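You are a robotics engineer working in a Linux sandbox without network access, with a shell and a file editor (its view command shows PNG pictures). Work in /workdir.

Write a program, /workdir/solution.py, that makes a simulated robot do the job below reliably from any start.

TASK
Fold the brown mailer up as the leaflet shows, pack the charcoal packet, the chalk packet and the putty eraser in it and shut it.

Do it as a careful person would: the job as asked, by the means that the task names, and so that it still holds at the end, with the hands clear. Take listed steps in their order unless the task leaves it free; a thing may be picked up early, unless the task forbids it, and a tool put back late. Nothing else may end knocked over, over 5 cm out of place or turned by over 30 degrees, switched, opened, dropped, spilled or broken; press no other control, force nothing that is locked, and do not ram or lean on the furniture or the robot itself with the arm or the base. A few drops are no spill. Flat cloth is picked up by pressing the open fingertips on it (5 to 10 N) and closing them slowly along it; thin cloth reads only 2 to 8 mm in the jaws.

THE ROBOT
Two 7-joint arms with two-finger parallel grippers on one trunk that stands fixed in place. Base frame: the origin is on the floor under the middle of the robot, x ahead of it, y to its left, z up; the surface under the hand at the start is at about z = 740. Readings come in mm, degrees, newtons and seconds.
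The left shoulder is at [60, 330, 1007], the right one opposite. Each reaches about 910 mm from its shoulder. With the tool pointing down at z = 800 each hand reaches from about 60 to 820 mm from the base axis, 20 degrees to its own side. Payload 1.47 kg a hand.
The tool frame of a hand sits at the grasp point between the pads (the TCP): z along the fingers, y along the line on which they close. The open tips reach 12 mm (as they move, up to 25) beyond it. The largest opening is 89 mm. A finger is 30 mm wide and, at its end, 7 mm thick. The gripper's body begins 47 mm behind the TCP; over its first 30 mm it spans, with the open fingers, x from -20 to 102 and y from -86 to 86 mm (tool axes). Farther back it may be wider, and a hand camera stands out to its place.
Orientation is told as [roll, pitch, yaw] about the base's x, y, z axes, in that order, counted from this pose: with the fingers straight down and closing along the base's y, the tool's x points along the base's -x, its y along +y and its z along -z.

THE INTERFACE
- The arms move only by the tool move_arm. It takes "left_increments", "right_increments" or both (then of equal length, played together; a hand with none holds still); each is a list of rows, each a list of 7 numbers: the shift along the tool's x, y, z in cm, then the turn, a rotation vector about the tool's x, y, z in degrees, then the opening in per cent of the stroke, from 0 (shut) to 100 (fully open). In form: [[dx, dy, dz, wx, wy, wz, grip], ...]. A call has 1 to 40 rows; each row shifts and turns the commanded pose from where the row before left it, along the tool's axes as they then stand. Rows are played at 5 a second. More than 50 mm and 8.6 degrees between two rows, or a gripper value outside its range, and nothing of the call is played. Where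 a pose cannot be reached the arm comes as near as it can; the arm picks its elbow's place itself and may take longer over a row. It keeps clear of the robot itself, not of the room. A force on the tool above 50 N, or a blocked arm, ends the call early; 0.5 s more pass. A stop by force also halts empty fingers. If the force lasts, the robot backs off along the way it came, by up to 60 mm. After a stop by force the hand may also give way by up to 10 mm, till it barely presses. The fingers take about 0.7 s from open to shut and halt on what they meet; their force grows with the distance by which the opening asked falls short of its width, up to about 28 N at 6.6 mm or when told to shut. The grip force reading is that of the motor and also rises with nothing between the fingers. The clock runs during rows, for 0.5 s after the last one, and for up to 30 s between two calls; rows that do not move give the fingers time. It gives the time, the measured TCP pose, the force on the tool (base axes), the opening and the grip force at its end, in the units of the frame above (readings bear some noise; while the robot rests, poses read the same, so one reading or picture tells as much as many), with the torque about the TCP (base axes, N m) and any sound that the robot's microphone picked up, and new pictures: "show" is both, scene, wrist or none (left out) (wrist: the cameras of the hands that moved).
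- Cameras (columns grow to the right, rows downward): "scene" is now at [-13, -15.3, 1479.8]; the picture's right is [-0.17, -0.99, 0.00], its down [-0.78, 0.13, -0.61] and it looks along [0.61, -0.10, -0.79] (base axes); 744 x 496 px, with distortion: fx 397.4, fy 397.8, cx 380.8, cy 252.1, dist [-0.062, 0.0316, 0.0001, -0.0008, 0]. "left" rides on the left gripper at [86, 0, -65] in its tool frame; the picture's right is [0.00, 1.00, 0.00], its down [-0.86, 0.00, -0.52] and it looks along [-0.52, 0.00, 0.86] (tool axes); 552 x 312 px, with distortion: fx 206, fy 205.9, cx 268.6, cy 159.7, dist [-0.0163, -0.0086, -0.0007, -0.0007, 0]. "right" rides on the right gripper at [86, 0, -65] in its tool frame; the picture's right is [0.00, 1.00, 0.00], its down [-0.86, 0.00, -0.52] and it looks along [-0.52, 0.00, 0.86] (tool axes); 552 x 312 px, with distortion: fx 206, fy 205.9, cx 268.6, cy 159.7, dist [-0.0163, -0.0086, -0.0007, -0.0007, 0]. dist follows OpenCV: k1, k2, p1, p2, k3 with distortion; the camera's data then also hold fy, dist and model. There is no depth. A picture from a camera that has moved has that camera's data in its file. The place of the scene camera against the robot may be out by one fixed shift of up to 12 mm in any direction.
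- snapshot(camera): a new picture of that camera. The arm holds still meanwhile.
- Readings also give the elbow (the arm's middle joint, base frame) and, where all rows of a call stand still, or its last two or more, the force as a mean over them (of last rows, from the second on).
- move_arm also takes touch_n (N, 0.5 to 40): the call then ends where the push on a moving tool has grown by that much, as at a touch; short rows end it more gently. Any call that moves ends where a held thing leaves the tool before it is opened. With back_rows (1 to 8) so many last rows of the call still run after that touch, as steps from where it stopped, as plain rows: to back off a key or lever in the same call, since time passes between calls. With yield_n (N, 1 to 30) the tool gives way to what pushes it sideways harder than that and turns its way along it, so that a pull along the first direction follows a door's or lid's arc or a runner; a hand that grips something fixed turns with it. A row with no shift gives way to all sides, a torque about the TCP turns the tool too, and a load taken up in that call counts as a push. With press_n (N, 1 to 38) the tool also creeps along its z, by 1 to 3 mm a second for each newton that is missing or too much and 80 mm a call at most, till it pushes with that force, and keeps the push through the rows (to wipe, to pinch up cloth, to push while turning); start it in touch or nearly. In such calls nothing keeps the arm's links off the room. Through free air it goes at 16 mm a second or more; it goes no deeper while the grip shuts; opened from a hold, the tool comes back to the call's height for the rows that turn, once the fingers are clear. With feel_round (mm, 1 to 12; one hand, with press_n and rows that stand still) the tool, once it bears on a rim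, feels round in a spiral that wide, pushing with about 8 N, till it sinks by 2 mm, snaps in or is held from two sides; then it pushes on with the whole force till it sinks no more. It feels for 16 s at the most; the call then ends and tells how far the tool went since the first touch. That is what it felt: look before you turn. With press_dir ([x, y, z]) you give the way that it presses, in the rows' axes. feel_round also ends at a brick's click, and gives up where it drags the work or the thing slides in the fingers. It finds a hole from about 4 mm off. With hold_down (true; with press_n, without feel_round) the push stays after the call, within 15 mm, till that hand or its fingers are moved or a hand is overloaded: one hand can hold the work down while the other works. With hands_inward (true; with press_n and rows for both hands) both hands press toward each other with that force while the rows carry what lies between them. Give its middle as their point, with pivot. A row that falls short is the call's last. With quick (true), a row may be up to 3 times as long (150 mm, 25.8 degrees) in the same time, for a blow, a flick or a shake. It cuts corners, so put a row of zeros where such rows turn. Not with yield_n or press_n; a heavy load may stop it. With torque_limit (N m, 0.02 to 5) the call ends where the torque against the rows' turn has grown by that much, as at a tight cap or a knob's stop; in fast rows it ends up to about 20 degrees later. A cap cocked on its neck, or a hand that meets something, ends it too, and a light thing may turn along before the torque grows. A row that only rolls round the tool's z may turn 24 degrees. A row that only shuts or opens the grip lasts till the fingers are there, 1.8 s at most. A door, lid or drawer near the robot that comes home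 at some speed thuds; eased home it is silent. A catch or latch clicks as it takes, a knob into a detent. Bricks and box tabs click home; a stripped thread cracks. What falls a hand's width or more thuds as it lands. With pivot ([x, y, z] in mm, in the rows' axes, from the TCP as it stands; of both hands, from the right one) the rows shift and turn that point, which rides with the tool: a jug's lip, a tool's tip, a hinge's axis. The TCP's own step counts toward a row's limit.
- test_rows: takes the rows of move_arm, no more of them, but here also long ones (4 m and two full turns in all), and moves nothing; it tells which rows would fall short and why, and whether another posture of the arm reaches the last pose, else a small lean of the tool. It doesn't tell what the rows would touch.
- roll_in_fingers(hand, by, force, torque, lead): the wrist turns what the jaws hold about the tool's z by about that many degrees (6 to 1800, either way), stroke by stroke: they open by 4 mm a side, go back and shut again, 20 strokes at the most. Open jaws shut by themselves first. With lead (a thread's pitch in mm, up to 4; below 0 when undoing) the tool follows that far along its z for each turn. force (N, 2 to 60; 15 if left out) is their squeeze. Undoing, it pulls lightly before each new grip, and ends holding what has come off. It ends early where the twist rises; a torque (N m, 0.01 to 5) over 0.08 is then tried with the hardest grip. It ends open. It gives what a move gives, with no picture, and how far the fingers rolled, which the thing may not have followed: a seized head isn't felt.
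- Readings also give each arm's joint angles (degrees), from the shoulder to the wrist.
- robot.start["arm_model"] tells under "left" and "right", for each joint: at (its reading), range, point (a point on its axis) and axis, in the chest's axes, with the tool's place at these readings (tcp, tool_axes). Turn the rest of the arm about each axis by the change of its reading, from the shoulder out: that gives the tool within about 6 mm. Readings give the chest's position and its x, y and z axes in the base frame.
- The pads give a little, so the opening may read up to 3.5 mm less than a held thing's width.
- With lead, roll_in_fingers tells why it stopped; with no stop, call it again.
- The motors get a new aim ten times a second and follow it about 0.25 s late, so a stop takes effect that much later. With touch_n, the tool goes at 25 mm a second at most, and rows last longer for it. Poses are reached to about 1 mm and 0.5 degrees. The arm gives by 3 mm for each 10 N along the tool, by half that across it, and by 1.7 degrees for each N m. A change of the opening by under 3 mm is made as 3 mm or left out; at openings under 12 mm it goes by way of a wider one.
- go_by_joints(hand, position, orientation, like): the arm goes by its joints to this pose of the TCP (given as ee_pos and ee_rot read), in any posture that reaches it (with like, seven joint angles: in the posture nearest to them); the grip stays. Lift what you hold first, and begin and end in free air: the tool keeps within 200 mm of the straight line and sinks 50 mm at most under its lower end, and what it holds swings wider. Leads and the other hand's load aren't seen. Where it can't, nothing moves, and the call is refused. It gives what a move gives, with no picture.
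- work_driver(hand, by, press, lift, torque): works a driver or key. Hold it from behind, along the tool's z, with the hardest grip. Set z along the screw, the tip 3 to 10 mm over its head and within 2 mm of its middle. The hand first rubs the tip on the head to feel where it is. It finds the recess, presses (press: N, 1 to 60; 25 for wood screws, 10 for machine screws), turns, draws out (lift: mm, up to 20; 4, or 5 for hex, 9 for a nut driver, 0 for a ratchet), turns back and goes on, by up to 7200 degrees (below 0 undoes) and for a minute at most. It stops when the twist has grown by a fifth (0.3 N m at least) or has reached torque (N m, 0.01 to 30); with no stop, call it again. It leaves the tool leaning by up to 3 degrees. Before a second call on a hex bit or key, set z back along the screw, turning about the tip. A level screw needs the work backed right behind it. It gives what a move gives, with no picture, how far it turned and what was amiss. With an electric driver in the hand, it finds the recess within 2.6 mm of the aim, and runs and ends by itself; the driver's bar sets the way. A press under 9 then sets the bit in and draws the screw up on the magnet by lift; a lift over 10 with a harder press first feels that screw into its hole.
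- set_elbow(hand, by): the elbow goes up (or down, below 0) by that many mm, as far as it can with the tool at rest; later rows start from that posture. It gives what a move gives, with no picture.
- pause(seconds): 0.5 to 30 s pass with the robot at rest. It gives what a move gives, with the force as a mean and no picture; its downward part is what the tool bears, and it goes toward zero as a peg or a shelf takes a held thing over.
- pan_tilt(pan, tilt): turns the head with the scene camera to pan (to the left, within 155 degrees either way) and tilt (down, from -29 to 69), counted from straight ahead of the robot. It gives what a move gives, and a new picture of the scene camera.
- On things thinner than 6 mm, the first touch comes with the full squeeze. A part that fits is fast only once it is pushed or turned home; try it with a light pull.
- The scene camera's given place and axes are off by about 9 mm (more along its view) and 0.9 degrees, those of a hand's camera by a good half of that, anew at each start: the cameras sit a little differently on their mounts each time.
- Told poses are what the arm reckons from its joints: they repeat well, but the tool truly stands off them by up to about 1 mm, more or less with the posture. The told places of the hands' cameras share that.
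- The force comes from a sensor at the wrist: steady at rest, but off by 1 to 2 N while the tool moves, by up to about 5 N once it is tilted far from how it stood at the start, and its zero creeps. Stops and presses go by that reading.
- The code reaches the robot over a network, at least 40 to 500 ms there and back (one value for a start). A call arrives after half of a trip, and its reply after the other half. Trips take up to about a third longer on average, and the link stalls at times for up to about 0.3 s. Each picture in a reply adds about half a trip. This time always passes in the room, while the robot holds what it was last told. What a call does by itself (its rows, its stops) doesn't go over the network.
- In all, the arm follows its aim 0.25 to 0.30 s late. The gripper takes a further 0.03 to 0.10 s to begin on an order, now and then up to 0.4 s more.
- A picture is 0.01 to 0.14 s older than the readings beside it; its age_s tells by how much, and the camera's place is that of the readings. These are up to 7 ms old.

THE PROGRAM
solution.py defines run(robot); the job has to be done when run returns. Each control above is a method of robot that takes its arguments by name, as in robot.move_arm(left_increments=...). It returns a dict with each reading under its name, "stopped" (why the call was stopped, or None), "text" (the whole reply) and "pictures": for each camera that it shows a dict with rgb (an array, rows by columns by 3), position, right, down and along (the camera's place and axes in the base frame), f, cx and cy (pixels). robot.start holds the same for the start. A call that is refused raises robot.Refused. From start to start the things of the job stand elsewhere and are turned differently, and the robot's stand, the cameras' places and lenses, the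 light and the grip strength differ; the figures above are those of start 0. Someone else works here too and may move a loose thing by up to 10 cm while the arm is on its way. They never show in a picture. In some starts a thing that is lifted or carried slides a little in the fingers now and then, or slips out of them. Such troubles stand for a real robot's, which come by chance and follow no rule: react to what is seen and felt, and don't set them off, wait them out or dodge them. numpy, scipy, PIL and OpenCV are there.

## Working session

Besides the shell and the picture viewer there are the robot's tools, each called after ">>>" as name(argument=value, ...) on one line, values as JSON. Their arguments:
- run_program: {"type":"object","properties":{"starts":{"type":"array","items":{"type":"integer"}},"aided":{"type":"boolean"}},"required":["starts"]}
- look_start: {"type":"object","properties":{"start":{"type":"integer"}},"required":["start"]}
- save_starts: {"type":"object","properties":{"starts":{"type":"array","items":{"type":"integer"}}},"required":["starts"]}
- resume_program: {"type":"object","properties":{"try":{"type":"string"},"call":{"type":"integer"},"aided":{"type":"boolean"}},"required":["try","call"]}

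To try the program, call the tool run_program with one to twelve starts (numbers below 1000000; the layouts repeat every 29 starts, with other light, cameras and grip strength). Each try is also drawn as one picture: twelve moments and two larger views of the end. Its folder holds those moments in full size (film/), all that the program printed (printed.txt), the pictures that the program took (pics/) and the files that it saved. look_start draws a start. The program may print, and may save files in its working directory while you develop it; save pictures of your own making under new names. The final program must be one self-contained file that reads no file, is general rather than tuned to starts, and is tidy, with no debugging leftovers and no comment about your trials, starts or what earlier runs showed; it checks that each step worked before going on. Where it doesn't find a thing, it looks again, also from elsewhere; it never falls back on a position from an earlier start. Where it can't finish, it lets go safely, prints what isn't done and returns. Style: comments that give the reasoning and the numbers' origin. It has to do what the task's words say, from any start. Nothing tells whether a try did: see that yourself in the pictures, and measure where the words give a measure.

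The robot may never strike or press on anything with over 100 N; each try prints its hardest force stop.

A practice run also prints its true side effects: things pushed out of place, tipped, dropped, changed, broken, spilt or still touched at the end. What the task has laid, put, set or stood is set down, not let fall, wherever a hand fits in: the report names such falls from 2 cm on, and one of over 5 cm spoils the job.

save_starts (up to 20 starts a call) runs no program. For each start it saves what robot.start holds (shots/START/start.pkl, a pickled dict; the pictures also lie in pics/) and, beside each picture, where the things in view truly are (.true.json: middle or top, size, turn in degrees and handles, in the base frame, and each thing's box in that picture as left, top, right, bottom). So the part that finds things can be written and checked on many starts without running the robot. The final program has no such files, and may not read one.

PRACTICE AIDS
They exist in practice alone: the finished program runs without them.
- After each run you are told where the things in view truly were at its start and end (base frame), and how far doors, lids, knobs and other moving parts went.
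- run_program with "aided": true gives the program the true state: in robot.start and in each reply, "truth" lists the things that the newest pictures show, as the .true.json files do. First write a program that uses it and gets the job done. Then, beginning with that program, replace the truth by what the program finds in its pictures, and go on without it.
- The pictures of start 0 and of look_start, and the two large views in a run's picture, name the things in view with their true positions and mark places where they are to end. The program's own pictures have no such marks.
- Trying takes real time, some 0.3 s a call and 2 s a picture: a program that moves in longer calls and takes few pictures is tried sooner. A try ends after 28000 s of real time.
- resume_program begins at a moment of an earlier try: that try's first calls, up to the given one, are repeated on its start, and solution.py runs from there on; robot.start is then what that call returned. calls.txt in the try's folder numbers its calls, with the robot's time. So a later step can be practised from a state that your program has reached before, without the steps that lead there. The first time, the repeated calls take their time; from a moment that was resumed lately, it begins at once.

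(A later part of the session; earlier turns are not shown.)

>>> run_program(starts=[65,86,108,133,145,170,207,241,277,316,350,392])

```text
start 65: the program ran to its end; ended at 1079 s after 510 calls; force stops 0; side effects: none; picture: runs/089_start65/film.png
truly, at the start (base frame, mm): brown mailer middle [299.0, 194.0, 741.0], turned -82.0 degrees; charcoal packet middle [462.0, -105.0, 757.0], turned 15.0 degrees; brown mailer inside top [303.0, 195.0, 743.0], turned -82.0 degrees; chalk packet middle [480.0, -189.0, 757.0], turned 12.0 degrees; putty eraser middle [497.0, -269.0, 757.0], turned 9.0 degrees; brown mailer lid middle [472.0, 219.0, 741.0], turned to -0.0 degrees (shut 90.0, open 0.0); brown mailer tuck flap middle [554.0, 231.0, 741.0], turned to -0.0 degrees (shut 90.0, open 0.0); brown mailer left lid wing middle [455.0, 326.0, 741.0], turned to 0.0 degrees (shut 90.0, open 0.0); goods board middle [479.0, -185.0, 750.0], turned 12.0 degrees; brown mailer back wall middle [386.0, 207.0, 741.0], turned to -0.0 degrees (shut 90.0, open 0.0); brown mailer left back ear middle [369.0, 318.0, 741.0], turned to 0.0 degrees (shut 90.0, open 0.0); brown mailer right lid wing middle [486.0, 111.0, 741.0], turned to 0.0 degrees (shut 90.0, open 0.0); brown mailer right back ear middle [401.0, 95.0, 741.0], turned to 0.0 degrees (shut 90.0, open 0.0); brown mailer left outer wall middle [281.0, 323.0, 741.0], turned to -0.0 degrees (shut 90.0, open 0.0); mailer leaflet middle [759.0, 194.0, 873.0], turned -88.0 degrees; brown mailer left wall top middle [275.0, 362.0, 741.0], turned to 0.0 degrees (shut 90.0, open 0.0)
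truly, at the end (base frame, mm): brown mailer right wall top middle [412.0, 111.0, 815.0], turned to 82.6 degrees (shut 90.0, open 0.0); brown mailer left wall top middle [401.0, 291.0, 815.0], turned to 90.2 degrees (shut 90.0, open 0.0); brown mailer right outer wall middle [412.0, 108.0, 778.0], turned to 89.7 degrees (shut 90.0, open 0.0); brown mailer right lid wing middle [413.0, 121.0, 786.0], turned to 93.8 degrees (shut 90.0, open 0.0); brown mailer left outer wall middle [401.0, 295.0, 778.0], turned to 89.6 degrees (shut 90.0, open 0.0); brown mailer left inner wall middle [402.0, 288.0, 779.0], turned to 89.2 degrees (shut 90.0, open 0.0); goods board middle [479.0, -185.0, 750.0], turned 12.0 degrees; brown mailer lid middle [407.0, 201.0, 812.0], turned to 91.3 degrees (shut 90.0, open 0.0); brown mailer front wall middle [355.0, 199.0, 778.0], turned to 89.3 degrees (shut 90.0, open 0.0); brown mailer back wall middle [457.0, 204.0, 778.0], turned to 91.0 degrees (shut 90.0, open 0.0)
truly, parts that move: brown mailer lid turns from 90 (shut) to 0 (open) degrees: -0 at the start, -3.1 to 91.5 on the way, 91.3 at the end; brown mailer tuck flap turns from 90 (shut) to 0 (open) degrees: -0 at the start, -0 to 132.1 on the way, 88.3 at the end; brown mailer left lid wing turns from 90 (shut) to 0 (open) degrees: 0 at the start, -6.7 to 160.3 on the way, 95.4 at the end; brown mailer back wall turns from 90 (shut) to 0 (open) degrees: -0 at the start, -0 to 91.1 on the way, 91 at the end; brown mailer left back ear turns from 90 (shut) to 0 (open) degrees: 0 at the start, -1.2 to 135.6 on the way, 89.5 at the end; brown mailer right lid wing turns from 90 (shut) to 0 (open) degrees: 0 at the start, 0 to 157.2 on the way, 93.8 at the end; brown mailer right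 back ear turns from 90 (shut) to 0 (open) degrees: 0 at the start, -4.6 to 136.8 on the way, 89.5 at the end; brown mailer left outer wall turns from 90 (shut) to 0 (open) degrees: -0 at the start, -0 to 90.2 on the way, 89.6 at the end
The charcoal packet: it has moved. Trying again.
The mailer is folded, packed and shut.

start 86: the program ran to its end; ended at 609 s after 312 calls; force stops 1, the hardest at 82 N; side effects: none; picture: runs/089_start86/film.png
truly, at the start (base frame, mm): brown mailer middle [435.0, 245.0, 741.0], turned -113.0 degrees; charcoal packet middle [540.0, -259.0, 757.0], turned 116.0 degrees; brown mailer inside top [439.0, 243.0, 743.0], turned -113.0 degrees; chalk packet middle [619.0, -226.0, 757.0], turned 113.0 degrees; putty eraser middle [695.0, -194.0, 757.0], turned 109.0 degrees; brown mailer right outer wall middle [385.0, 125.0, 741.0], turned to -0.0 degrees (shut 90.0, open 0.0); brown mailer right back ear middle [471.0, 107.0, 741.0], turned to 0.0 degrees (shut 90.0, open 0.0); brown mailer back wall middle [516.0, 211.0, 741.0], turned to -0.0 degrees (shut 90.0, open 0.0); brown mailer right wall top middle [369.0, 88.0, 741.0], turned to 0.0 degrees (shut 90.0, open 0.0); brown mailer right front ear middle [312.0, 174.0, 741.0], turned to -0.0 degrees (shut 90.0, open 0.0); brown mailer front wall middle [354.0, 279.0, 741.0], turned to -0.0 degrees (shut 90.0, open 0.0); brown mailer right inner wall middle [354.0, 52.0, 741.0], turned to 0.0 degrees (shut 90.0, open 0.0); brown mailer right lid wing middle [553.0, 77.0, 741.0], turned to 0.0 degrees (shut 90.0, open 0.0); brown mailer lid middle [596.0, 177.0, 741.0], turned to -0.0 degrees (shut 90.0, open 0.0); goods board middle [615.0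, -228.0, 750.0], turned 113.0 degrees; brown mailer left back ear middle [558.0, 315.0, 741.0], turned to 0.0 degrees (shut 90.0, open 0.0)
truly, at the end (base frame, mm): brown mailer middle [418.0, 389.0, 793.0], turned -132.0 degrees; charcoal packet middle [540.0, -259.0, 757.0], turned 116.0 degrees; brown mailer inside top [420.0, 388.0, 789.0], turned -132.0 degrees; chalk packet middle [619.0, -226.0, 757.0], turned 113.0 degrees; putty eraser middle [695.0, -194.0, 757.0], turned 109.0 degrees; brown mailer front wall middle [444.0, 366.0, 846.0], turned to 88.7 degrees (shut 90.0, open 0.0); brown mailer right front ear middle [384.0, 299.0, 823.0], turned to 89.4 degrees (shut 90.0, open 0.0); brown mailer left front ear middle [506.0, 434.0, 823.0], turned to 84.9 degrees (shut 90.0, open 0.0); brown mailer right outer wall middle [383.0, 295.0, 794.0], turned to 89.6 degrees (shut 90.0, open 0.0); brown mailer right wall top middle [412.0, 273.0, 795.0], turned to 92.1 degrees (shut 90.0, open 0.0); brown mailer left outer wall middle [517.0, 458.0, 794.0], turned to 48.9 degrees (shut 90.0, open 0.0); brown mailer left inner wall middle [563.0, 416.0, 795.0], turned to 23.1 degrees (shut 90.0, open 0.0); brown mailer left wall top middle [556.0, 454.0, 795.0], turned to 56.9 degrees (shut 90.0, open 0.0); brown mailer left back ear middle [507.0, 433.0, 764.0], turned to 84.7 degrees (shut 90.0, open 0.0); brown mailer back wall middle [447.0, 363.0, 741.0], turned to 88.5 degrees (shut 90.0, open 0.0); brown mailer lid middle [511.0, 306.0, 742.0], turned to 0.5 degrees (shut 90.0, open 0.0)
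truly, parts that move: brown mailer right outer wall turns from 90 (shut) to 0 (open) degrees: -0 at the start, -0 to 90.3 on the way, 89.6 at the end; brown mailer right back ear turns from 90 (shut) to 0 (open) degrees: 0 at the start, -3.7 to 141.4 on the way, 89.4 at the end; brown mailer back wall turns from 90 (shut) to 0 (open) degrees: -0 at the start, -0 to 88.5 on the way, 88.5 at the end; brown mailer right wall top turns from 90 (shut) to 0 (open) degrees: 0 at the start, -0.3 to 99.3 on the way, 92.1 at the end; brown mailer right front ear turns from 90 (shut) to 0 (open) degrees: -0 at the start, -0.6 to 149.5 on the way, 89.4 at the end; brown mailer front wall turns from 90 (shut) to 0 (open) degrees: -0 at the start, -0 to 133.6 on the way, 88.7 at the end; brown mailer right inner wall turns from 90 (shut) to 0 (open) degrees: 0 at the start, 0 to 110 on the way, 87 at the end; brown mailer right lid wing turns from 90 (shut) to 0 (open) degrees: 0 at the start, 0 to 1.2 on the way, 1.2 at the end
Trouble with the left end: stopped in row 7 (right hand): the force on the tool passed its limit at 82 N (the readings are from after the stop); the commanded pose is now the measured one.
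Trouble with the left end: a pose was out of reach.
Trouble with the left end: the mailer is not where or as it should be.
Not done: the left end, packing the chalk packet, packing the putty eraser, packing the charcoal packet, the tuck, the left wing, the right wing, shutting the lid.

start 108: the program ran to its end; ended at 953 s after 517 calls; force stops 0; side effects: none; picture: runs/089_start108/film.png
truly, at the start (base frame, mm): brown mailer middle [482.0, 220.0, 741.0], turned -105.0 degrees; charcoal packet middle [572.0, -239.0, 757.0], turned 145.0 degrees; brown mailer inside top [485.0, 218.0, 743.0], turned -105.0 degrees; chalk packet middle [626.0, -171.0, 757.0], turned 142.0 degrees; putty eraser middle [676.0, -107.0, 757.0], turned 138.0 degrees; brown mailer front wall middle [397.0, 243.0, 741.0], turned to -0.0 degrees (shut 90.0, open 0.0); brown mailer right front ear middle [368.0, 134.0, 741.0], turned to -0.0 degrees (shut 90.0, open 0.0); brown mailer right outer wall middle [447.0, 94.0, 741.0], turned to -0.0 degrees (shut 90.0, open 0.0); brown mailer right wall top middle [436.0, 56.0, 741.0], turned to 0.0 degrees (shut 90.0, open 0.0); brown mailer right inner wall middle [426.0, 18.0, 741.0], turned to 0.0 degrees (shut 90.0, open 0.0); brown mailer back wall middle [567.0, 196.0, 741.0], turned to -0.0 degrees (shut 90.0, open 0.0); brown mailer right back ear middle [535.0, 88.0, 741.0], turned to 0.0 degrees (shut 90.0, open 0.0); goods board middle [623.0, -174.0, 750.0], turned 142.0 degrees; brown mailer left front ear middle [428.0, 351.0, 741.0], turned to -0.0 degrees (shut 90.0, open 0.0); brown mailer left outer wall middle [516.0, 345.0, 741.0], turned to -0.0 degrees (shut 90.0, open 0.0); brown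 mailer left back ear middle [595.0, 305.0, 741.0], turned to 0.0 degrees (shut 90.0, open 0.0)
truly, at the end (base frame, mm): brown mailer right wall top middle [420.0, 84.0, 815.0], turned to 84.1 degrees (shut 90.0, open 0.0); brown mailer left wall top middle [415.0, 265.0, 815.0], turned to 88.6 degrees (shut 90.0, open 0.0); brown mailer right outer wall middle [420.0, 81.0, 778.0], turned to 89.7 degrees (shut 90.0, open 0.0); brown mailer right lid wing middle [422.0, 95.0, 786.0], turned to 94.1 degrees (shut 90.0, open 0.0); brown mailer left outer wall middle [414.0, 268.0, 778.0], turned to 89.6 degrees (shut 90.0, open 0.0); brown mailer left inner wall middle [415.0, 261.0, 779.0], turned to 90.8 degrees (shut 90.0, open 0.0); brown mailer lid middle [418.0, 174.0, 812.0], turned to 91.3 degrees (shut 90.0, open 0.0); brown mailer front wall middle [365.0, 173.0, 778.0], turned to 89.3 degrees (shut 90.0, open 0.0); brown mailer back wall middle [468.0, 176.0, 778.0], turned to 91.0 degrees (shut 90.0, open 0.0); goods board middle [623.0, -174.0, 750.0], turned 142.0 degrees
truly, parts that move: brown mailer front wall turns from 90 (shut) to 0 (open) degrees: -0 at the start, -0 to 132.9 on the way, 89.3 at the end; brown mailer right front ear turns from 90 (shut) to 0 (open) degrees: -0 at the start, -0 to 149.4 on the way, 89.5 at the end; brown mailer right outer wall turns from 90 (shut) to 0 (open) degrees: -0 at the start, -0 to 90.3 on the way, 89.7 at the end; brown mailer right wall top turns from 90 (shut) to 0 (open) degrees: 0 at the start, -0.3 to 96.7 on the way, 84.1 at the end; brown mailer right inner wall turns from 90 (shut) to 0 (open) degrees: 0 at the start, 0 to 108.3 on the way, 95.3 at the end; brown mailer back wall turns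 from 90 (shut) to 0 (open) degrees: -0 at the start, -0 to 91.1 on the way, 91 at the end; brown mailer right back ear turns from 90 (shut) to 0 (open) degrees: 0 at the start, -3.6 to 135.3 on the way, 89.5 at the end; brown mailer left front ear turns from 90 (shut) to 0 (open) degrees: -0 at the start, -0 to 140.8 on the way, 89.5 at the end
The mailer is folded, packed and shut.

start 133: the program ran to its end; ended at 908 s after 502 calls; force stops 0; side effects: none; picture: runs/089_start133/film.png
truly, at the start (base frame, mm): brown mailer middle [324.0, 181.0, 741.0], turned -110.0 degrees; charcoal packet middle [397.0, -120.0, 757.0], turned 45.0 degrees; brown mailer inside top [328.0, 180.0, 743.0], turned -110.0 degrees; chalk packet middle [455.0, -184.0, 757.0], turned 42.0 degrees; putty eraser middle [509.0, -245.0, 757.0], turned 39.0 degrees; goods board middle [452.0, -181.0, 750.0], turned 42.0 degrees; brown mailer left back ear middle [445.0, 257.0, 741.0], turned to 0.0 degrees (shut 90.0, open 0.0); brown mailer left lid wing middle [525.0, 223.0, 741.0], turned to 0.0 degrees (shut 90.0, open 0.0); brown mailer back wall middle [407.0, 151.0, 741.0], turned to -0.0 degrees (shut 90.0, open 0.0); brown mailer left outer wall middle [369.0, 303.0, 741.0], turned to -0.0 degrees (shut 90.0, open 0.0); brown mailer lid middle [488.0, 121.0, 741.0], turned to -0.0 degrees (shut 90.0, open 0.0); brown mailer left wall top middle [383.0, 341.0, 741.0], turned to 0.0 degrees (shut 90.0, open 0.0); brown mailer left inner wall middle [397.0, 377.0, 741.0], turned to 0.0 degrees (shut 90.0, open 0.0); brown mailer tuck flap middle [565.0, 92.0, 741.0], turned to -0.0 degrees (shut 90.0, open 0.0); brown mailer left front ear middle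 [282.0, 317.0, 741.0], turned to -0.0 degrees (shut 90.0, open 0.0); mailer leaflet middle [768.0, 263.0, 873.0], turned -83.0 degrees
truly, at the end (base frame, mm): brown mailer right wall top middle [432.0, 137.0, 815.0], turned to 82.8 degrees (shut 90.0, open 0.0); brown mailer left wall top middle [422.0, 317.0, 814.0], turned to 93.0 degrees (shut 90.0, open 0.0); brown mailer right outer wall middle [433.0, 134.0, 778.0], turned to 89.7 degrees (shut 90.0, open 0.0); brown mailer right lid wing middle [434.0, 149.0, 786.0], turned to 97.8 degrees (shut 90.0, open 0.0); brown mailer left outer wall middle [422.0, 320.0, 778.0], turned to 89.6 degrees (shut 90.0, open 0.0); brown mailer left inner wall middle [422.0, 313.0, 779.0], turned to 86.5 degrees (shut 90.0, open 0.0); goods board middle [452.0, -181.0, 750.0], turned 42.0 degrees; brown mailer lid middle [427.0, 227.0, 812.0], turned to 91.4 degrees (shut 90.0, open 0.0); brown mailer front wall middle [375.0, 224.0, 778.0], turned to 89.3 degrees (shut 90.0, open 0.0); brown mailer back wall middle [478.0, 230.0, 778.0], turned to 91.0 degrees (shut 90.0, open 0.0)
truly, parts that move: brown mailer left back ear turns from 90 (shut) to 0 (open) degrees: 0 at the start, -1.1 to 136.2 on the way, 89.5 at the end; brown mailer left lid wing turns from 90 (shut) to 0 (open) degrees: 0 at the start, -7.4 to 158.7 on the way, 94.6 at the end; brown mailer back wall turns from 90 (shut) to 0 (open) degrees: -0 at the start, -0 to 91.1 on the way, 91 at the end; brown mailer left outer wall turns from 90 (shut) to 0 (open) degrees: -0 at the start, -0 to 90.1 on the way, 89.6 at the end; brown mailer lid turns from 90 (shut) to 0 (open) degrees: -0 at the start, -2.8 to 91.5 on the way, 91.4 at the end; brown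 mailer left wall top turns from 90 (shut) to 0 (open) degrees: 0 at the start, -0.1 to 99.2 on the way, 93 at the end; brown mailer left inner wall turns from 90 (shut) to 0 (open) degrees: 0 at the start, 0 to 108.3 on the way, 86.5 at the end; brown mailer tuck flap turns from 90 (shut) to 0 (open) degrees: -0 at the start, -0 to 132 on the way, 88.3 at the end
The mailer is folded, packed and shut.

start 145: the program ran to its end; ended at 953 s after 501 calls; force stops 0; side effects: none; picture: runs/089_start145/film.png
truly, at the start (base frame, mm): brown mailer middle [448.0, 145.0, 741.0], turned -114.0 degrees; charcoal packet middle [597.0, -315.0, 757.0], turned -102.0 degrees; brown mailer inside top [452.0, 144.0, 743.0], turned -114.0 degrees; chalk packet middle [514.0, -293.0, 757.0], turned -105.0 degrees; putty eraser middle [434.0, -272.0, 757.0], turned -108.0 degrees; goods board middle [517.0, -294.0, 750.0], turned -105.0 degrees; brown mailer back wall middle [529.0, 110.0, 741.0], turned to -0.0 degrees (shut 90.0, open 0.0); brown mailer right back ear middle [482.0, 7.0, 741.0], turned to 0.0 degrees (shut 90.0, open 0.0); brown mailer right outer wall middle [396.0, 26.0, 741.0], turned to -0.0 degrees (shut 90.0, open 0.0); brown mailer lid middle [608.0, 76.0, 741.0], turned to -0.0 degrees (shut 90.0, open 0.0); brown mailer front wall middle [368.0, 180.0, 741.0], turned to -0.0 degrees (shut 90.0, open 0.0); brown mailer right lid wing middle [564.0, -24.0, 741.0], turned to 0.0 degrees (shut 90.0, open 0.0); brown mailer left back ear middle [572.0, 214.0, 741.0], turned to 0.0 degrees (shut 90.0, open 0.0); brown mailer right wall top middle [380.0, -10.0, 741.0], turned to 0.0 degrees (shut 90.0, open 0.0); brown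 mailer right front ear middle [324.0, 77.0, 741.0], turned to -0.0 degrees (shut 90.0, open 0.0); brown mailer left outer wall middle [500.0, 265.0, 741.0], turned to -0.0 degrees (shut 90.0, open 0.0)
truly, at the end (base frame, mm): brown mailer middle [434.0, 113.0, 741.0], turned -92.0 degrees; brown mailer right wall top middle [430.0, 23.0, 815.0], turned to 85.2 degrees (shut 90.0, open 0.0); brown mailer left wall top middle [437.0, 203.0, 815.0], turned to 85.6 degrees (shut 90.0, open 0.0); brown mailer right outer wall middle [430.0, 19.0, 778.0], turned to 89.6 degrees (shut 90.0, open 0.0); brown mailer left outer wall middle [437.0, 206.0, 778.0], turned to 89.6 degrees (shut 90.0, open 0.0); brown mailer left inner wall middle [437.0, 199.0, 779.0], turned to 93.8 degrees (shut 90.0, open 0.0); brown mailer lid middle [434.0, 113.0, 812.0], turned to 91.3 degrees (shut 90.0, open 0.0); goods board middle [517.0, -294.0, 750.0], turned -105.0 degrees; brown mailer front wall middle [382.0, 115.0, 778.0], turned to 89.3 degrees (shut 90.0, open 0.0); brown mailer back wall middle [484.0, 111.0, 778.0], turned to 91.0 degrees (shut 90.0, open 0.0)
truly, parts that move: brown mailer back wall turns from 90 (shut) to 0 (open) degrees: -0 at the start, -0 to 91.1 on the way, 91 at the end; brown mailer right back ear turns from 90 (shut) to 0 (open) degrees: 0 at the start, -3.7 to 140.3 on the way, 89.5 at the end; brown mailer right outer wall turns from 90 (shut) to 0 (open) degrees: -0 at the start, -0 to 90.3 on the way, 89.6 at the end; brown mailer lid turns from 90 (shut) to 0 (open) degrees: -0 at the start, -2.8 to 91.5 on the way, 91.3 at the end; brown mailer front wall turns from 90 (shut) to 0 (open) degrees: -0 at the start, -0 to 133.9 on the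 way, 89.3 at the end; brown mailer right lid wing turns from 90 (shut) to 0 (open) degrees: 0 at the start, 0 to 160.4 on the way, 95.7 at the end; brown mailer left back ear turns from 90 (shut) to 0 (open) degrees: 0 at the start, -1.4 to 134.7 on the way, 89.5 at the end; brown mailer right wall top turns from 90 (shut) to 0 (open) degrees: 0 at the start, -0.3 to 97.3 on the way, 85.2 at the end
The mailer is folded, packed and shut.

start 170: the program ran to its end; ended at 913 s after 504 calls; force stops 0; side effects: none; picture: runs/089_start170/film.png
truly, at the start (base frame, mm): brown mailer middle [437.0, 282.0, 741.0], turned -56.0 degrees; charcoal packet middle [633.0, -224.0, 757.0], turned -134.0 degrees; brown mailer inside top [440.0, 284.0, 743.0], turned -56.0 degrees; chalk packet middle [575.0, -161.0, 757.0], turned -138.0 degrees; putty eraser middle [520.0, -100.0, 757.0], turned -141.0 degrees; brown mailer back wall middle [510.0, 331.0, 741.0], turned to -0.0 degrees (shut 90.0, open 0.0); brown mailer front wall middle [364.0, 233.0, 741.0], turned to -0.0 degrees (shut 90.0, open 0.0); brown mailer right outer wall middle [509.0, 173.0, 741.0], turned to -0.0 degrees (shut 90.0, open 0.0); brown mailer right back ear middle [571.0, 236.0, 741.0], turned to 0.0 degrees (shut 90.0, open 0.0); brown mailer right front ear middle [427.0, 140.0, 741.0], turned to -0.0 degrees (shut 90.0, open 0.0); brown mailer left outer wall middle [365.0, 390.0, 741.0], turned to -0.0 degrees (shut 90.0, open 0.0); brown mailer left back ear middle [446.0, 423.0, 741.0], turned to 0.0 degrees (shut 90.0, open 0.0); brown mailer right wall top middle [531.0, 140.0, 741.0], turned to 0.0 degrees (shut 90.0, open 0.0); brown mailer lid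 middle [582.0, 378.0, 741.0], turned to -0.0 degrees (shut 90.0, open 0.0); brown mailer left front ear middle [302.0, 328.0, 741.0], turned to -0.0 degrees (shut 90.0, open 0.0); goods board middle [578.0, -164.0, 750.0], turned -138.0 degrees
truly, at the end (base frame, mm): brown mailer middle [440.0, 189.0, 741.0], turned -85.0 degrees; brown mailer right wall top middle [448.0, 99.0, 815.0], turned to 83.4 degrees (shut 90.0, open 0.0); brown mailer left wall top middle [432.0, 279.0, 815.0], turned to 85.8 degrees (shut 90.0, open 0.0); brown mailer right outer wall middle [449.0, 96.0, 778.0], turned to 89.7 degrees (shut 90.0, open 0.0); brown mailer left outer wall middle [432.0, 282.0, 778.0], turned to 89.6 degrees (shut 90.0, open 0.0); brown mailer left inner wall middle [432.0, 275.0, 779.0], turned to 93.6 degrees (shut 90.0, open 0.0); brown mailer lid middle [440.0, 189.0, 812.0], turned to 91.3 degrees (shut 90.0, open 0.0); goods board middle [578.0, -164.0, 750.0], turned -138.0 degrees; brown mailer front wall middle [389.0, 185.0, 778.0], turned to 89.3 degrees (shut 90.0, open 0.0)
truly, parts that move: brown mailer back wall turns from 90 (shut) to 0 (open) degrees: -0 at the start, -0 to 91.1 on the way, 91 at the end; brown mailer front wall turns from 90 (shut) to 0 (open) degrees: -0 at the start, -0 to 134.2 on the way, 89.3 at the end; brown mailer right outer wall turns from 90 (shut) to 0 (open) degrees: -0 at the start, -0 to 90.3 on the way, 89.7 at the end; brown mailer right back ear turns from 90 (shut) to 0 (open) degrees: 0 at the start, -4.1 to 136.9 on the way, 89.5 at the end; brown mailer right front ear turns from 90 (shut) to 0 (open) degrees: -0 at the start, -0.2 to 146.5 on the way, 89.5 at the end; brown mailer left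 outer wall turns from 90 (shut) to 0 (open) degrees: -0 at the start, -0 to 90.2 on the way, 89.6 at the end; brown mailer left back ear turns from 90 (shut) to 0 (open) degrees: 0 at the start, -1.2 to 135.2 on the way, 89.5 at the end; brown mailer right wall top turns from 90 (shut) to 0 (open) degrees: 0 at the start, -0.3 to 94.6 on the way, 83.4 at the end
The mailer is folded, packed and shut.

start 207: the program ran to its end; ended at 924 s after 491 calls; force stops 0; side effects: none; picture: runs/089_start207/film.png
truly, at the start (base frame, mm): brown mailer middle [362.0, 104.0, 741.0], turned -87.0 degrees; charcoal packet middle [517.0, -375.0, 757.0], turned -154.0 degrees; brown mailer inside top [366.0, 104.0, 743.0], turned -87.0 degrees; chalk packet middle [484.0, -296.0, 757.0], turned -158.0 degrees; putty eraser middle [453.0, -220.0, 757.0], turned -161.0 degrees; brown mailer back wall middle [450.0, 109.0, 741.0], turned to -0.0 degrees (shut 90.0, open 0.0); brown mailer right back ear middle [455.0, -4.0, 741.0], turned to 0.0 degrees (shut 90.0, open 0.0); brown mailer lid middle [536.0, 114.0, 741.0], turned to -0.0 degrees (shut 90.0, open 0.0); brown mailer right lid wing middle [541.0, 5.0, 741.0], turned to 0.0 degrees (shut 90.0, open 0.0); brown mailer right outer wall middle [369.0, -26.0, 741.0], turned to -0.0 degrees (shut 90.0, open 0.0); brown mailer left back ear middle [441.0, 221.0, 741.0], turned to 0.0 degrees (shut 90.0, open 0.0); brown mailer right wall top middle [372.0, -66.0, 741.0], turned to 0.0 degrees (shut 90.0, open 0.0); brown mailer left lid wing middle [528.0, 223.0, 741.0], turned to 0.0 degrees (shut 90.0, open 0.0); brown mailer tuck flap middle [618.0, 119.0, 741.0], turned to -0.0 degrees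 (shut 90.0, open 0.0); brown mailer front wall middle [274.0, 98.0, 741.0], turned to -0.0 degrees (shut 90.0, open 0.0); brown mailer left outer wall middle [354.0, 233.0, 741.0], turned to -0.0 degrees (shut 90.0, open 0.0)
truly, at the end (base frame, mm): brown mailer right wall top middle [431.0, 12.0, 815.0], turned to 86.3 degrees (shut 90.0, open 0.0); brown mailer left wall top middle [418.0, 191.0, 815.0], turned to 86.0 degrees (shut 90.0, open 0.0); brown mailer right outer wall middle [431.0, 8.0, 778.0], turned to 89.6 degrees (shut 90.0, open 0.0); brown mailer right inner wall middle [431.0, 15.0, 779.0], turned to 93.1 degrees (shut 90.0, open 0.0); brown mailer left outer wall middle [418.0, 195.0, 778.0], turned to 89.6 degrees (shut 90.0, open 0.0); brown mailer left inner wall middle [418.0, 188.0, 779.0], turned to 93.4 degrees (shut 90.0, open 0.0); goods board middle [486.0, -300.0, 750.0], turned -157.0 degrees; brown mailer lid middle [425.0, 102.0, 812.0], turned to 91.4 degrees (shut 90.0, open 0.0); brown mailer front wall middle [373.0, 98.0, 778.0], turned to 89.3 degrees (shut 90.0, open 0.0)
truly, parts that move: brown mailer back wall turns from 90 (shut) to 0 (open) degrees: -0 at the start, -0 to 91.1 on the way, 91 at the end; brown mailer right back ear turns from 90 (shut) to 0 (open) degrees: 0 at the start, -4.8 to 141.8 on the way, 89.5 at the end; brown mailer lid turns from 90 (shut) to 0 (open) degrees: -0 at the start, -2.5 to 91.5 on the way, 91.4 at the end; brown mailer right lid wing turns from 90 (shut) to 0 (open) degrees: 0 at the start, 0 to 158.7 on the way, 94.3 at the end; brown mailer right outer wall turns from 90 (shut) to 0 (open) degrees: -0 at the start, -0 to 90.3 on the way, 89.6 at the end; brown mailer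 left back ear turns from 90 (shut) to 0 (open) degrees: 0 at the start, -1.1 to 134 on the way, 89.4 at the end; brown mailer right wall top turns from 90 (shut) to 0 (open) degrees: 0 at the start, -0.3 to 98.5 on the way, 86.3 at the end; brown mailer left lid wing turns from 90 (shut) to 0 (open) degrees: 0 at the start, -6.8 to 158.6 on the way, 94.4 at the end
The mailer is folded, packed and shut.

start 241: the program ran to its end; ended at 904 s after 492 calls; force stops 0; side effects: none; picture: runs/089_start241/film.png
truly, at the start (base frame, mm): brown mailer middle [319.0, 148.0, 741.0], turned -80.0 degrees; charcoal packet middle [408.0, -246.0, 757.0], turned 84.0 degrees; brown mailer inside top [323.0, 148.0, 743.0], turned -80.0 degrees; chalk packet middle [493.0, -260.0, 757.0], turned 80.0 degrees; putty eraser middle [574.0, -274.0, 757.0], turned 77.0 degrees; goods board middle [489.0, -260.0, 750.0], turned 80.0 degrees; brown mailer back wall middle [406.0, 164.0, 741.0], turned to -0.0 degrees (shut 90.0, open 0.0); brown mailer right back ear middle [425.0, 52.0, 741.0], turned to 0.0 degrees (shut 90.0, open 0.0); brown mailer right lid wing middle [510.0, 72.0, 741.0], turned to 0.0 degrees (shut 90.0, open 0.0); brown mailer lid middle [491.0, 179.0, 741.0], turned to -0.0 degrees (shut 90.0, open 0.0); brown mailer right outer wall middle [343.0, 20.0, 741.0], turned to -0.0 degrees (shut 90.0, open 0.0); brown mailer tuck flap middle [572.0, 194.0, 741.0], turned to -0.0 degrees (shut 90.0, open 0.0); brown mailer right wall top middle [350.0, -19.0, 741.0], turned to 0.0 degrees (shut 90.0, open 0.0); brown mailer left back ear middle [384.0, 274.0, 741.0], turned to 0.0 degrees (shut 90.0, open 0.0); brown mailer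 left lid wing middle [471.0, 286.0, 741.0], turned to 0.0 degrees (shut 90.0, open 0.0); brown mailer right inner wall middle [357.0, -58.0, 741.0], turned to 0.0 degrees (shut 90.0, open 0.0)
truly, at the end (base frame, mm): brown mailer right wall top middle [415.0, 19.0, 815.0], turned to 86.3 degrees (shut 90.0, open 0.0); brown mailer left wall top middle [406.0, 199.0, 815.0], turned to 87.8 degrees (shut 90.0, open 0.0); brown mailer right outer wall middle [415.0, 16.0, 778.0], turned to 89.6 degrees (shut 90.0, open 0.0); brown mailer right inner wall middle [415.0, 23.0, 779.0], turned to 93.1 degrees (shut 90.0, open 0.0); brown mailer left outer wall middle [406.0, 203.0, 778.0], turned to 89.6 degrees (shut 90.0, open 0.0); brown mailer left inner wall middle [406.0, 196.0, 779.0], turned to 91.7 degrees (shut 90.0, open 0.0); goods board middle [489.0, -260.0, 750.0], turned 80.0 degrees; brown mailer lid middle [411.0, 109.0, 812.0], turned to 91.4 degrees (shut 90.0, open 0.0); brown mailer front wall middle [359.0, 107.0, 778.0], turned to 89.3 degrees (shut 90.0, open 0.0); brown mailer back wall middle [461.0, 112.0, 778.0], turned to 91.0 degrees (shut 90.0, open 0.0)
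truly, parts that move: brown mailer back wall turns from 90 (shut) to 0 (open) degrees: -0 at the start, -0 to 91.1 on the way, 91 at the end; brown mailer right back ear turns from 90 (shut) to 0 (open) degrees: 0 at the start, -4.4 to 137.9 on the way, 89.5 at the end; brown mailer right lid wing turns from 90 (shut) to 0 (open) degrees: 0 at the start, 0 to 159.9 on the way, 95.1 at the end; brown mailer lid turns from 90 (shut) to 0 (open) degrees: -0 at the start, -2.9 to 91.5 on the way, 91.4 at the end; brown mailer right outer wall turns from 90 (shut) to 0 (open) degrees: -0 at the start, -0 to 90.3 on the way, 89.6 at the end; brown mailer tuck flap turns from 90 (shut) to 0 (open) degrees: -0 at the start, -0 to 132.2 on the way, 88.3 at the end; brown mailer right wall top turns from 90 (shut) to 0 (open) degrees: 0 at the start, -0.3 to 99 on the way, 86.3 at the end; brown mailer left back ear turns from 90 (shut) to 0 (open) degrees: 0 at the start, -1.1 to 135.5 on the way, 89.4 at the end
The mailer is folded, packed and shut.

start 277: the program ran to its end; ended at 935 s after 509 calls; force stops 0; side effects: none; picture: runs/089_start277/film.png
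truly, at the start (base frame, mm): brown mailer middle [440.0, 211.0, 741.0], turned -86.0 degrees; charcoal packet middle [608.0, -323.0, 757.0], turned -135.0 degrees; brown mailer inside top [444.0, 212.0, 743.0], turned -86.0 degrees; chalk packet middle [551.0, -259.0, 757.0], turned -139.0 degrees; putty eraser middle [496.0, -197.0, 757.0], turned -142.0 degrees; goods board middle [553.0, -261.0, 750.0], turned -139.0 degrees; brown mailer front wall middle [353.0, 205.0, 741.0], turned to -0.0 degrees (shut 90.0, open 0.0); brown mailer right outer wall middle [450.0, 82.0, 741.0], turned to -0.0 degrees (shut 90.0, open 0.0); brown mailer right front ear middle [362.0, 93.0, 741.0], turned to -0.0 degrees (shut 90.0, open 0.0); brown mailer back wall middle [528.0, 218.0, 741.0], turned to -0.0 degrees (shut 90.0, open 0.0); brown mailer right back ear middle [535.0, 105.0, 741.0], turned to 0.0 degrees (shut 90.0, open 0.0); brown mailer right wall top middle [452.0, 42.0, 741.0], turned to 0.0 degrees (shut 90.0, open 0.0); brown mailer left front ear middle [346.0, 318.0, 741.0], turned to -0.0 degrees (shut 90.0, open 0.0); brown mailer left outer wall middle [431.0, 341.0, 741.0], turned to -0.0 degrees (shut 90.0, open 0.0); brown mailer right inner wall middle [455.0, 3.0, 741.0], turned to 0.0 degrees (shut 90.0, open 0.0); brown mailer left back ear middle [519.0, 330.0, 741.0], turned to 0.0 degrees (shut 90.0, open 0.0)
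truly, at the end (base frame, mm): brown mailer middle [430.0, 115.0, 741.0], turned -92.0 degrees; brown mailer right wall top middle [428.0, 25.0, 815.0], turned to 86.9 degrees (shut 90.0, open 0.0); brown mailer left wall top middle [433.0, 205.0, 815.0], turned to 89.5 degrees (shut 90.0, open 0.0); brown mailer right outer wall middle [428.0, 21.0, 778.0], turned to 89.6 degrees (shut 90.0, open 0.0); brown mailer left outer wall middle [433.0, 208.0, 778.0], turned to 89.6 degrees (shut 90.0, open 0.0); brown mailer left inner wall middle [433.0, 201.0, 779.0], turned to 89.9 degrees (shut 90.0, open 0.0); brown mailer lid middle [431.0, 115.0, 812.0], turned to 91.4 degrees (shut 90.0, open 0.0); goods board middle [553.0, -261.0, 750.0], turned -139.0 degrees; brown mailer front wall middle [378.0, 116.0, 778.0], turned to 89.3 degrees (shut 90.0, open 0.0); brown mailer back wall middle [481.0, 113.0, 778.0], turned to 91.0 degrees (shut 90.0, open 0.0)
truly, parts that move: brown mailer front wall turns from 90 (shut) to 0 (open) degrees: -0 at the start, -0 to 134.8 on the way, 89.3 at the end; brown mailer right outer wall turns from 90 (shut) to 0 (open) degrees: -0 at the start, -0.1 to 90.3 on the way, 89.6 at the end; brown mailer right front ear turns from 90 (shut) to 0 (open) degrees: -0 at the start, -1.4 to 146.4 on the way, 89.5 at the end; brown mailer back wall turns from 90 (shut) to 0 (open) degrees: -0 at the start, -0 to 91.1 on the way, 91 at the end; brown mailer right back ear turns from 90 (shut) to 0 (open) degrees: 0 at the start, -3.7 to 141 on the way, 89.5 at the end; brown mailer right wall top turns from 90 (shut) to 0 (open) degrees: 0 at the start, -0.3 to 98.2 on the way, 86.9 at the end; brown mailer left front ear turns from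 90 (shut) to 0 (open) degrees: -0 at the start, -1.4 to 139.9 on the way, 89.5 at the end; brown mailer left outer wall turns from 90 (shut) to 0 (open) degrees: -0 at the start, -0 to 90.1 on the way, 89.6 at the end
The mailer is folded, packed and shut.

start 316: the program ran to its end; ended at 967 s after 501 calls; force stops 0; side effects: none; picture: runs/089_start316/film.png
truly, at the start (base frame, mm): brown mailer middle [328.0, 266.0, 741.0], turned -90.0 degrees; charcoal packet middle [429.0, -275.0, 757.0], turned -139.0 degrees; brown mailer inside top [332.0, 266.0, 743.0], turned -90.0 degrees; chalk packet middle [376.0, -207.0, 757.0], turned -142.0 degrees; putty eraser middle [326.0, -142.0, 757.0], turned -146.0 degrees; goods board middle [379.0, -210.0, 750.0], turned -142.0 degrees; brown mailer back wall middle [416.0, 266.0, 741.0], turned to -0.0 degrees (shut 90.0, open 0.0); brown mailer right back ear middle [414.0, 153.0, 741.0], turned to 0.0 degrees (shut 90.0, open 0.0); brown mailer lid middle [502.0, 265.0, 741.0], turned to -0.0 degrees (shut 90.0, open 0.0); brown mailer right outer wall middle [327.0, 136.0, 741.0], turned to -0.0 degrees (shut 90.0, open 0.0); brown mailer right lid wing middle [501.0, 156.0, 741.0], turned to 0.0 degrees (shut 90.0, open 0.0); brown mailer right wall top middle [327.0, 96.0, 741.0], turned to 0.0 degrees (shut 90.0, open 0.0); brown mailer left back ear middle [415.0, 379.0, 741.0], turned to 0.0 degrees (shut 90.0, open 0.0); brown mailer front wall middle [240.0, 267.0, 741.0], turned to -0.0 degrees (shut 90.0, open 0.0); brown mailer left lid wing middle [502.0, 374.0, 741.0], turned to 0.0 degrees (shut 90.0, open 0.0); brown mailer right front ear middle [241.0, 154.0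, 741.0], turned to -0.0 degrees (shut 90.0, open 0.0)
truly, at the end (base frame, mm): brown mailer right wall top middle [445.0, 65.0, 815.0], turned to 79.4 degrees (shut 90.0, open 0.0); brown mailer left wall top middle [417.0, 243.0, 815.0], turned to 88.7 degrees (shut 90.0, open 0.0); goods board middle [379.0, -210.0, 750.0], turned -142.0 degrees; brown mailer right outer wall middle [446.0, 62.0, 778.0], turned to 89.7 degrees (shut 90.0, open 0.0); brown mailer right inner wall middle [445.0, 69.0, 780.0], turned to 100.0 degrees (shut 90.0, open 0.0); brown mailer left outer wall middle [416.0, 246.0, 778.0], turned to 89.6 degrees (shut 90.0, open 0.0); brown mailer left inner wall middle [418.0, 239.0, 779.0], turned to 90.7 degrees (shut 90.0, open 0.0); brown mailer lid middle [431.0, 154.0, 812.0], turned to 91.4 degrees (shut 90.0, open 0.0); brown mailer front wall middle [380.0, 146.0, 778.0], turned to 89.3 degrees (shut 90.0, open 0.0)
truly, parts that move: brown mailer back wall turns from 90 (shut) to 0 (open) degrees: -0 at the start, -0 to 91.1 on the way, 91 at the end; brown mailer right back ear turns from 90 (shut) to 0 (open) degrees: 0 at the start, -1.1 to 143 on the way, 89.5 at the end; brown mailer lid turns from 90 (shut) to 0 (open) degrees: -0 at the start, -2.8 to 91.5 on the way, 91.4 at the end; brown mailer right outer wall turns from 90 (shut) to 0 (open) degrees: -0 at the start, -0 to 90.3 on the way, 89.7 at the end; brown mailer right lid wing turns from 90 (shut) to 0 (open) degrees: 0 at the start, 0 to 162.4 on the way, 96.5 at the end; brown mailer right wall top turns from 90 (shut) to 0 (open) degrees: 0 at the start, -0.4 to 87.6 on the way, 79.4 at the end; brown mailer left back ear turns from 90 (shut) to 0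 (open) degrees: 0 at the start, -1.2 to 136.4 on the way, 89.4 at the end; brown mailer front wall turns from 90 (shut) to 0 (open) degrees: -0 at the start, -0 to 134 on the way, 89.3 at the end
The mailer is folded, packed and shut.

start 350: the program ran to its end; ended at 1051 s after 506 calls; force stops 0; side effects: none; picture: runs/089_start350/film.png
truly, at the start (base frame, mm): brown mailer middle [452.0, 164.0, 741.0], turned -75.0 degrees; charcoal packet middle [397.0, -237.0, 757.0], turned 77.0 degrees; brown mailer inside top [456.0, 165.0, 743.0], turned -75.0 degrees; chalk packet middle [479.0, -262.0, 757.0], turned 73.0 degrees; putty eraser middle [558.0, -285.0, 757.0], turned 70.0 degrees; goods board middle [475.0, -261.0, 750.0], turned 73.0 degrees; brown mailer right inner wall middle [505.0, -38.0, 741.0], turned to 0.0 degrees (shut 90.0, open 0.0); brown mailer right outer wall middle [485.0, 38.0, 741.0], turned to -0.0 degrees (shut 90.0, open 0.0); brown mailer right front ear middle [397.0, 33.0, 741.0], turned to -0.0 degrees (shut 90.0, open 0.0); brown mailer front wall middle [367.0, 142.0, 741.0], turned to -0.0 degrees (shut 90.0, open 0.0); brown mailer right wall top middle [495.0, 0.0, 741.0], turned to 0.0 degrees (shut 90.0, open 0.0); brown mailer right back ear middle [565.0, 77.0, 741.0], turned to 0.0 degrees (shut 90.0, open 0.0); brown mailer back wall middle [538.0, 187.0, 741.0], turned to -0.0 degrees (shut 90.0, open 0.0); brown mailer left front ear middle [340.0, 251.0, 741.0], turned to -0.0 degrees (shut 90.0, open 0.0); brown mailer left outer wall middle [419.0, 290.0, 741.0], turned to -0.0 degrees (shut 90.0, open 0.0); brown mailer right lid wing middle [648.0, 103.0, 741.0], turned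 to 0.0 degrees (shut 90.0, open 0.0)
truly, at the end (base frame, mm): brown mailer right wall top middle [428.0, 31.0, 815.0], turned to 86.2 degrees (shut 90.0, open 0.0); brown mailer left wall top middle [434.0, 211.0, 814.0], turned to 91.1 degrees (shut 90.0, open 0.0); brown mailer right outer wall middle [427.0, 27.0, 778.0], turned to 89.6 degrees (shut 90.0, open 0.0); brown mailer left outer wall middle [434.0, 214.0, 778.0], turned to 89.6 degrees (shut 90.0, open 0.0); brown mailer left inner wall middle [434.0, 207.0, 779.0], turned to 88.4 degrees (shut 90.0, open 0.0); goods board middle [475.0, -261.0, 750.0], turned 73.0 degrees; brown mailer lid middle [431.0, 121.0, 812.0], turned to 91.3 degrees (shut 90.0, open 0.0); brown mailer front wall middle [379.0, 122.0, 778.0], turned to 89.3 degrees (shut 90.0, open 0.0); brown mailer back wall middle [482.0, 119.0, 778.0], turned to 91.0 degrees (shut 90.0, open 0.0)
truly, parts that move: brown mailer right inner wall turns from 90 (shut) to 0 (open) degrees: 0 at the start, 0 to 108.6 on the way, 93.2 at the end; brown mailer right outer wall turns from 90 (shut) to 0 (open) degrees: -0 at the start, -0 to 90.3 on the way, 89.6 at the end; brown mailer right front ear turns from 90 (shut) to 0 (open) degrees: -0 at the start, -0.2 to 148.4 on the way, 89.5 at the end; brown mailer front wall turns from 90 (shut) to 0 (open) degrees: -0 at the start, -0 to 134.4 on the way, 89.3 at the end; brown mailer right wall top turns from 90 (shut) to 0 (open) degrees: 0 at the start, -0.3 to 99.2 on the way, 86.2 at the end; brown mailer right back ear turns from 90 (shut) to 0 (open) degrees: 0 at the start, -4.5 to 139.2 on the way, 89.5 at the end; brown mailer back wall turns from 90 (shut) to 0 (open) degrees: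 -0 at the start, -0 to 91.1 on the way, 91 at the end; brown mailer left front ear turns from 90 (shut) to 0 (open) degrees: -0 at the start, -0.2 to 139.4 on the way, 89.5 at the end
The charcoal packet: it has moved. Trying again.
The mailer is folded, packed and shut.

start 392: the program ran to its end; ended at 520 s after 293 calls; force stops 0; side effects: none; picture: runs/089_start392/film.png
truly, at the start (base frame, mm): brown mailer middle [439.0, 296.0, 741.0], turned -55.0 degrees; charcoal packet middle [581.0, -252.0, 757.0], turned -157.0 degrees; brown mailer inside top [442.0, 299.0, 743.0], turned -55.0 degrees; chalk packet middle [552.0, -171.0, 757.0], turned -161.0 degrees; putty eraser middle [525.0, -94.0, 757.0], turned -164.0 degrees; goods board middle [553.0, -175.0, 750.0], turned -161.0 degrees; brown mailer front wall middle [368.0, 246.0, 741.0], turned to 0.0 degrees (shut 90.0, open 0.0); brown mailer left front ear middle [303.0, 338.0, 741.0], turned to -0.0 degrees (shut 90.0, open 0.0); brown mailer right front ear middle [434.0, 154.0, 741.0], turned to -0.0 degrees (shut 90.0, open 0.0); brown mailer left outer wall middle [364.0, 402.0, 741.0], turned to -0.0 degrees (shut 90.0, open 0.0); brown mailer back wall middle [511.0, 347.0, 741.0], turned to -0.0 degrees (shut 90.0, open 0.0); brown mailer right outer wall middle [514.0, 190.0, 741.0], turned to -0.0 degrees (shut 90.0, open 0.0); brown mailer left wall top middle [341.0, 435.0, 741.0], turned to 0.0 degrees (shut 90.0, open 0.0); brown mailer left back ear middle [444.0, 438.0, 741.0], turned to 0.0 degrees (shut 90.0, open 0.0); brown mailer right wall top middle [537.0, 158.0, 741.0], turned to 0.0 degrees (shut 90.0, open 0.0); brown mailer right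 back ear middle [575.0, 255.0, 741.0], turned to 0.0 degrees (shut 90.0, open 0.0)
truly, at the end (base frame, mm): brown mailer middle [439.0, 200.0, 741.0], turned -90.0 degrees; charcoal packet middle [581.0, -252.0, 757.0], turned -157.0 degrees; brown mailer inside top [443.0, 200.0, 743.0], turned -90.0 degrees; chalk packet middle [552.0, -171.0, 757.0], turned -161.0 degrees; putty eraser middle [525.0, -94.0, 757.0], turned -164.0 degrees; brown mailer right lid wing middle [515.0, 90.0, 861.0], turned to 0.1 degrees (shut 90.0, open 0.0); brown mailer left lid wing middle [516.0, 308.0, 861.0], turned to 1.0 degrees (shut 90.0, open 0.0); brown mailer right wall top middle [438.0, 61.0, 802.0], turned to 40.3 degrees (shut 90.0, open 0.0); brown mailer right inner wall middle [438.0, 94.0, 817.0], turned to 68.6 degrees (shut 90.0, open 0.0); brown mailer tuck flap middle [532.0, 199.0, 943.0], turned to 0.1 degrees (shut 90.0, open 0.0); brown mailer right outer wall middle [438.0, 83.0, 770.0], turned to 51.3 degrees (shut 90.0, open 0.0); brown mailer left front ear middle [404.0, 293.0, 780.0], turned to 81.6 degrees (shut 90.0, open 0.0); brown mailer right front ear middle [403.0, 109.0, 780.0], turned to 88.6 degrees (shut 90.0, open 0.0); brown mailer left inner wall middle [440.0, 408.0, 742.0], turned to 0.1 degrees (shut 90.0, open 0.0); brown mailer right back ear middle [475.0, 107.0, 780.0], turned to 83.9 degrees (shut 90.0, open 0.0); brown mailer left back ear middle [476.0, 294.0, 780.0], turned to 79.3 degrees (shut 90.0, open 0.0)
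truly, parts that move: brown mailer front wall turns from 90 (shut) to 0 (open) degrees: 0 at the start, 0 to 133.9 on the way, 79.8 at the end; brown mailer left front ear turns from 90 (shut) to 0 (open) degrees: -0 at the start, -0 to 139.6 on the way, 81.6 at the end; brown mailer right front ear turns from 90 (shut) to 0 (open) degrees: -0 at the start, -0 to 151.1 on the way, 88.6 at the end; brown mailer left outer wall turns from 90 (shut) to 0 (open) degrees: -0 at the start, -0 to 3.2 on the way, 0.4 at the end; brown mailer back wall turns from 90 (shut) to 0 (open) degrees: -0 at the start, -0 to 85.1 on the way, 77.9 at the end; brown mailer right outer wall turns from 90 (shut) to 0 (open) degrees: -0 at the start, -0 to 90.3 on the way, 51.3 at the end; brown mailer left wall top turns from 90 (shut) to 0 (open) degrees: 0 at the start, -0.1 to 0.1 on the way, 0 at the end; brown mailer left back ear turns from 90 (shut) to 0 (open) degrees: 0 at the start, -1.1 to 135.1 on the way, 79.3 at the end
Trouble with the right end: the right side wall does not lock.
Trouble with the right end: the mailer is not where or as it should be.
Trouble with the right end: the mailer is not where or as it should be.
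Not done: the right end, the left end, packing the chalk packet, packing the putty eraser, packing the charcoal packet, the tuck, the left wing, the right wing, shutting the lid.
```

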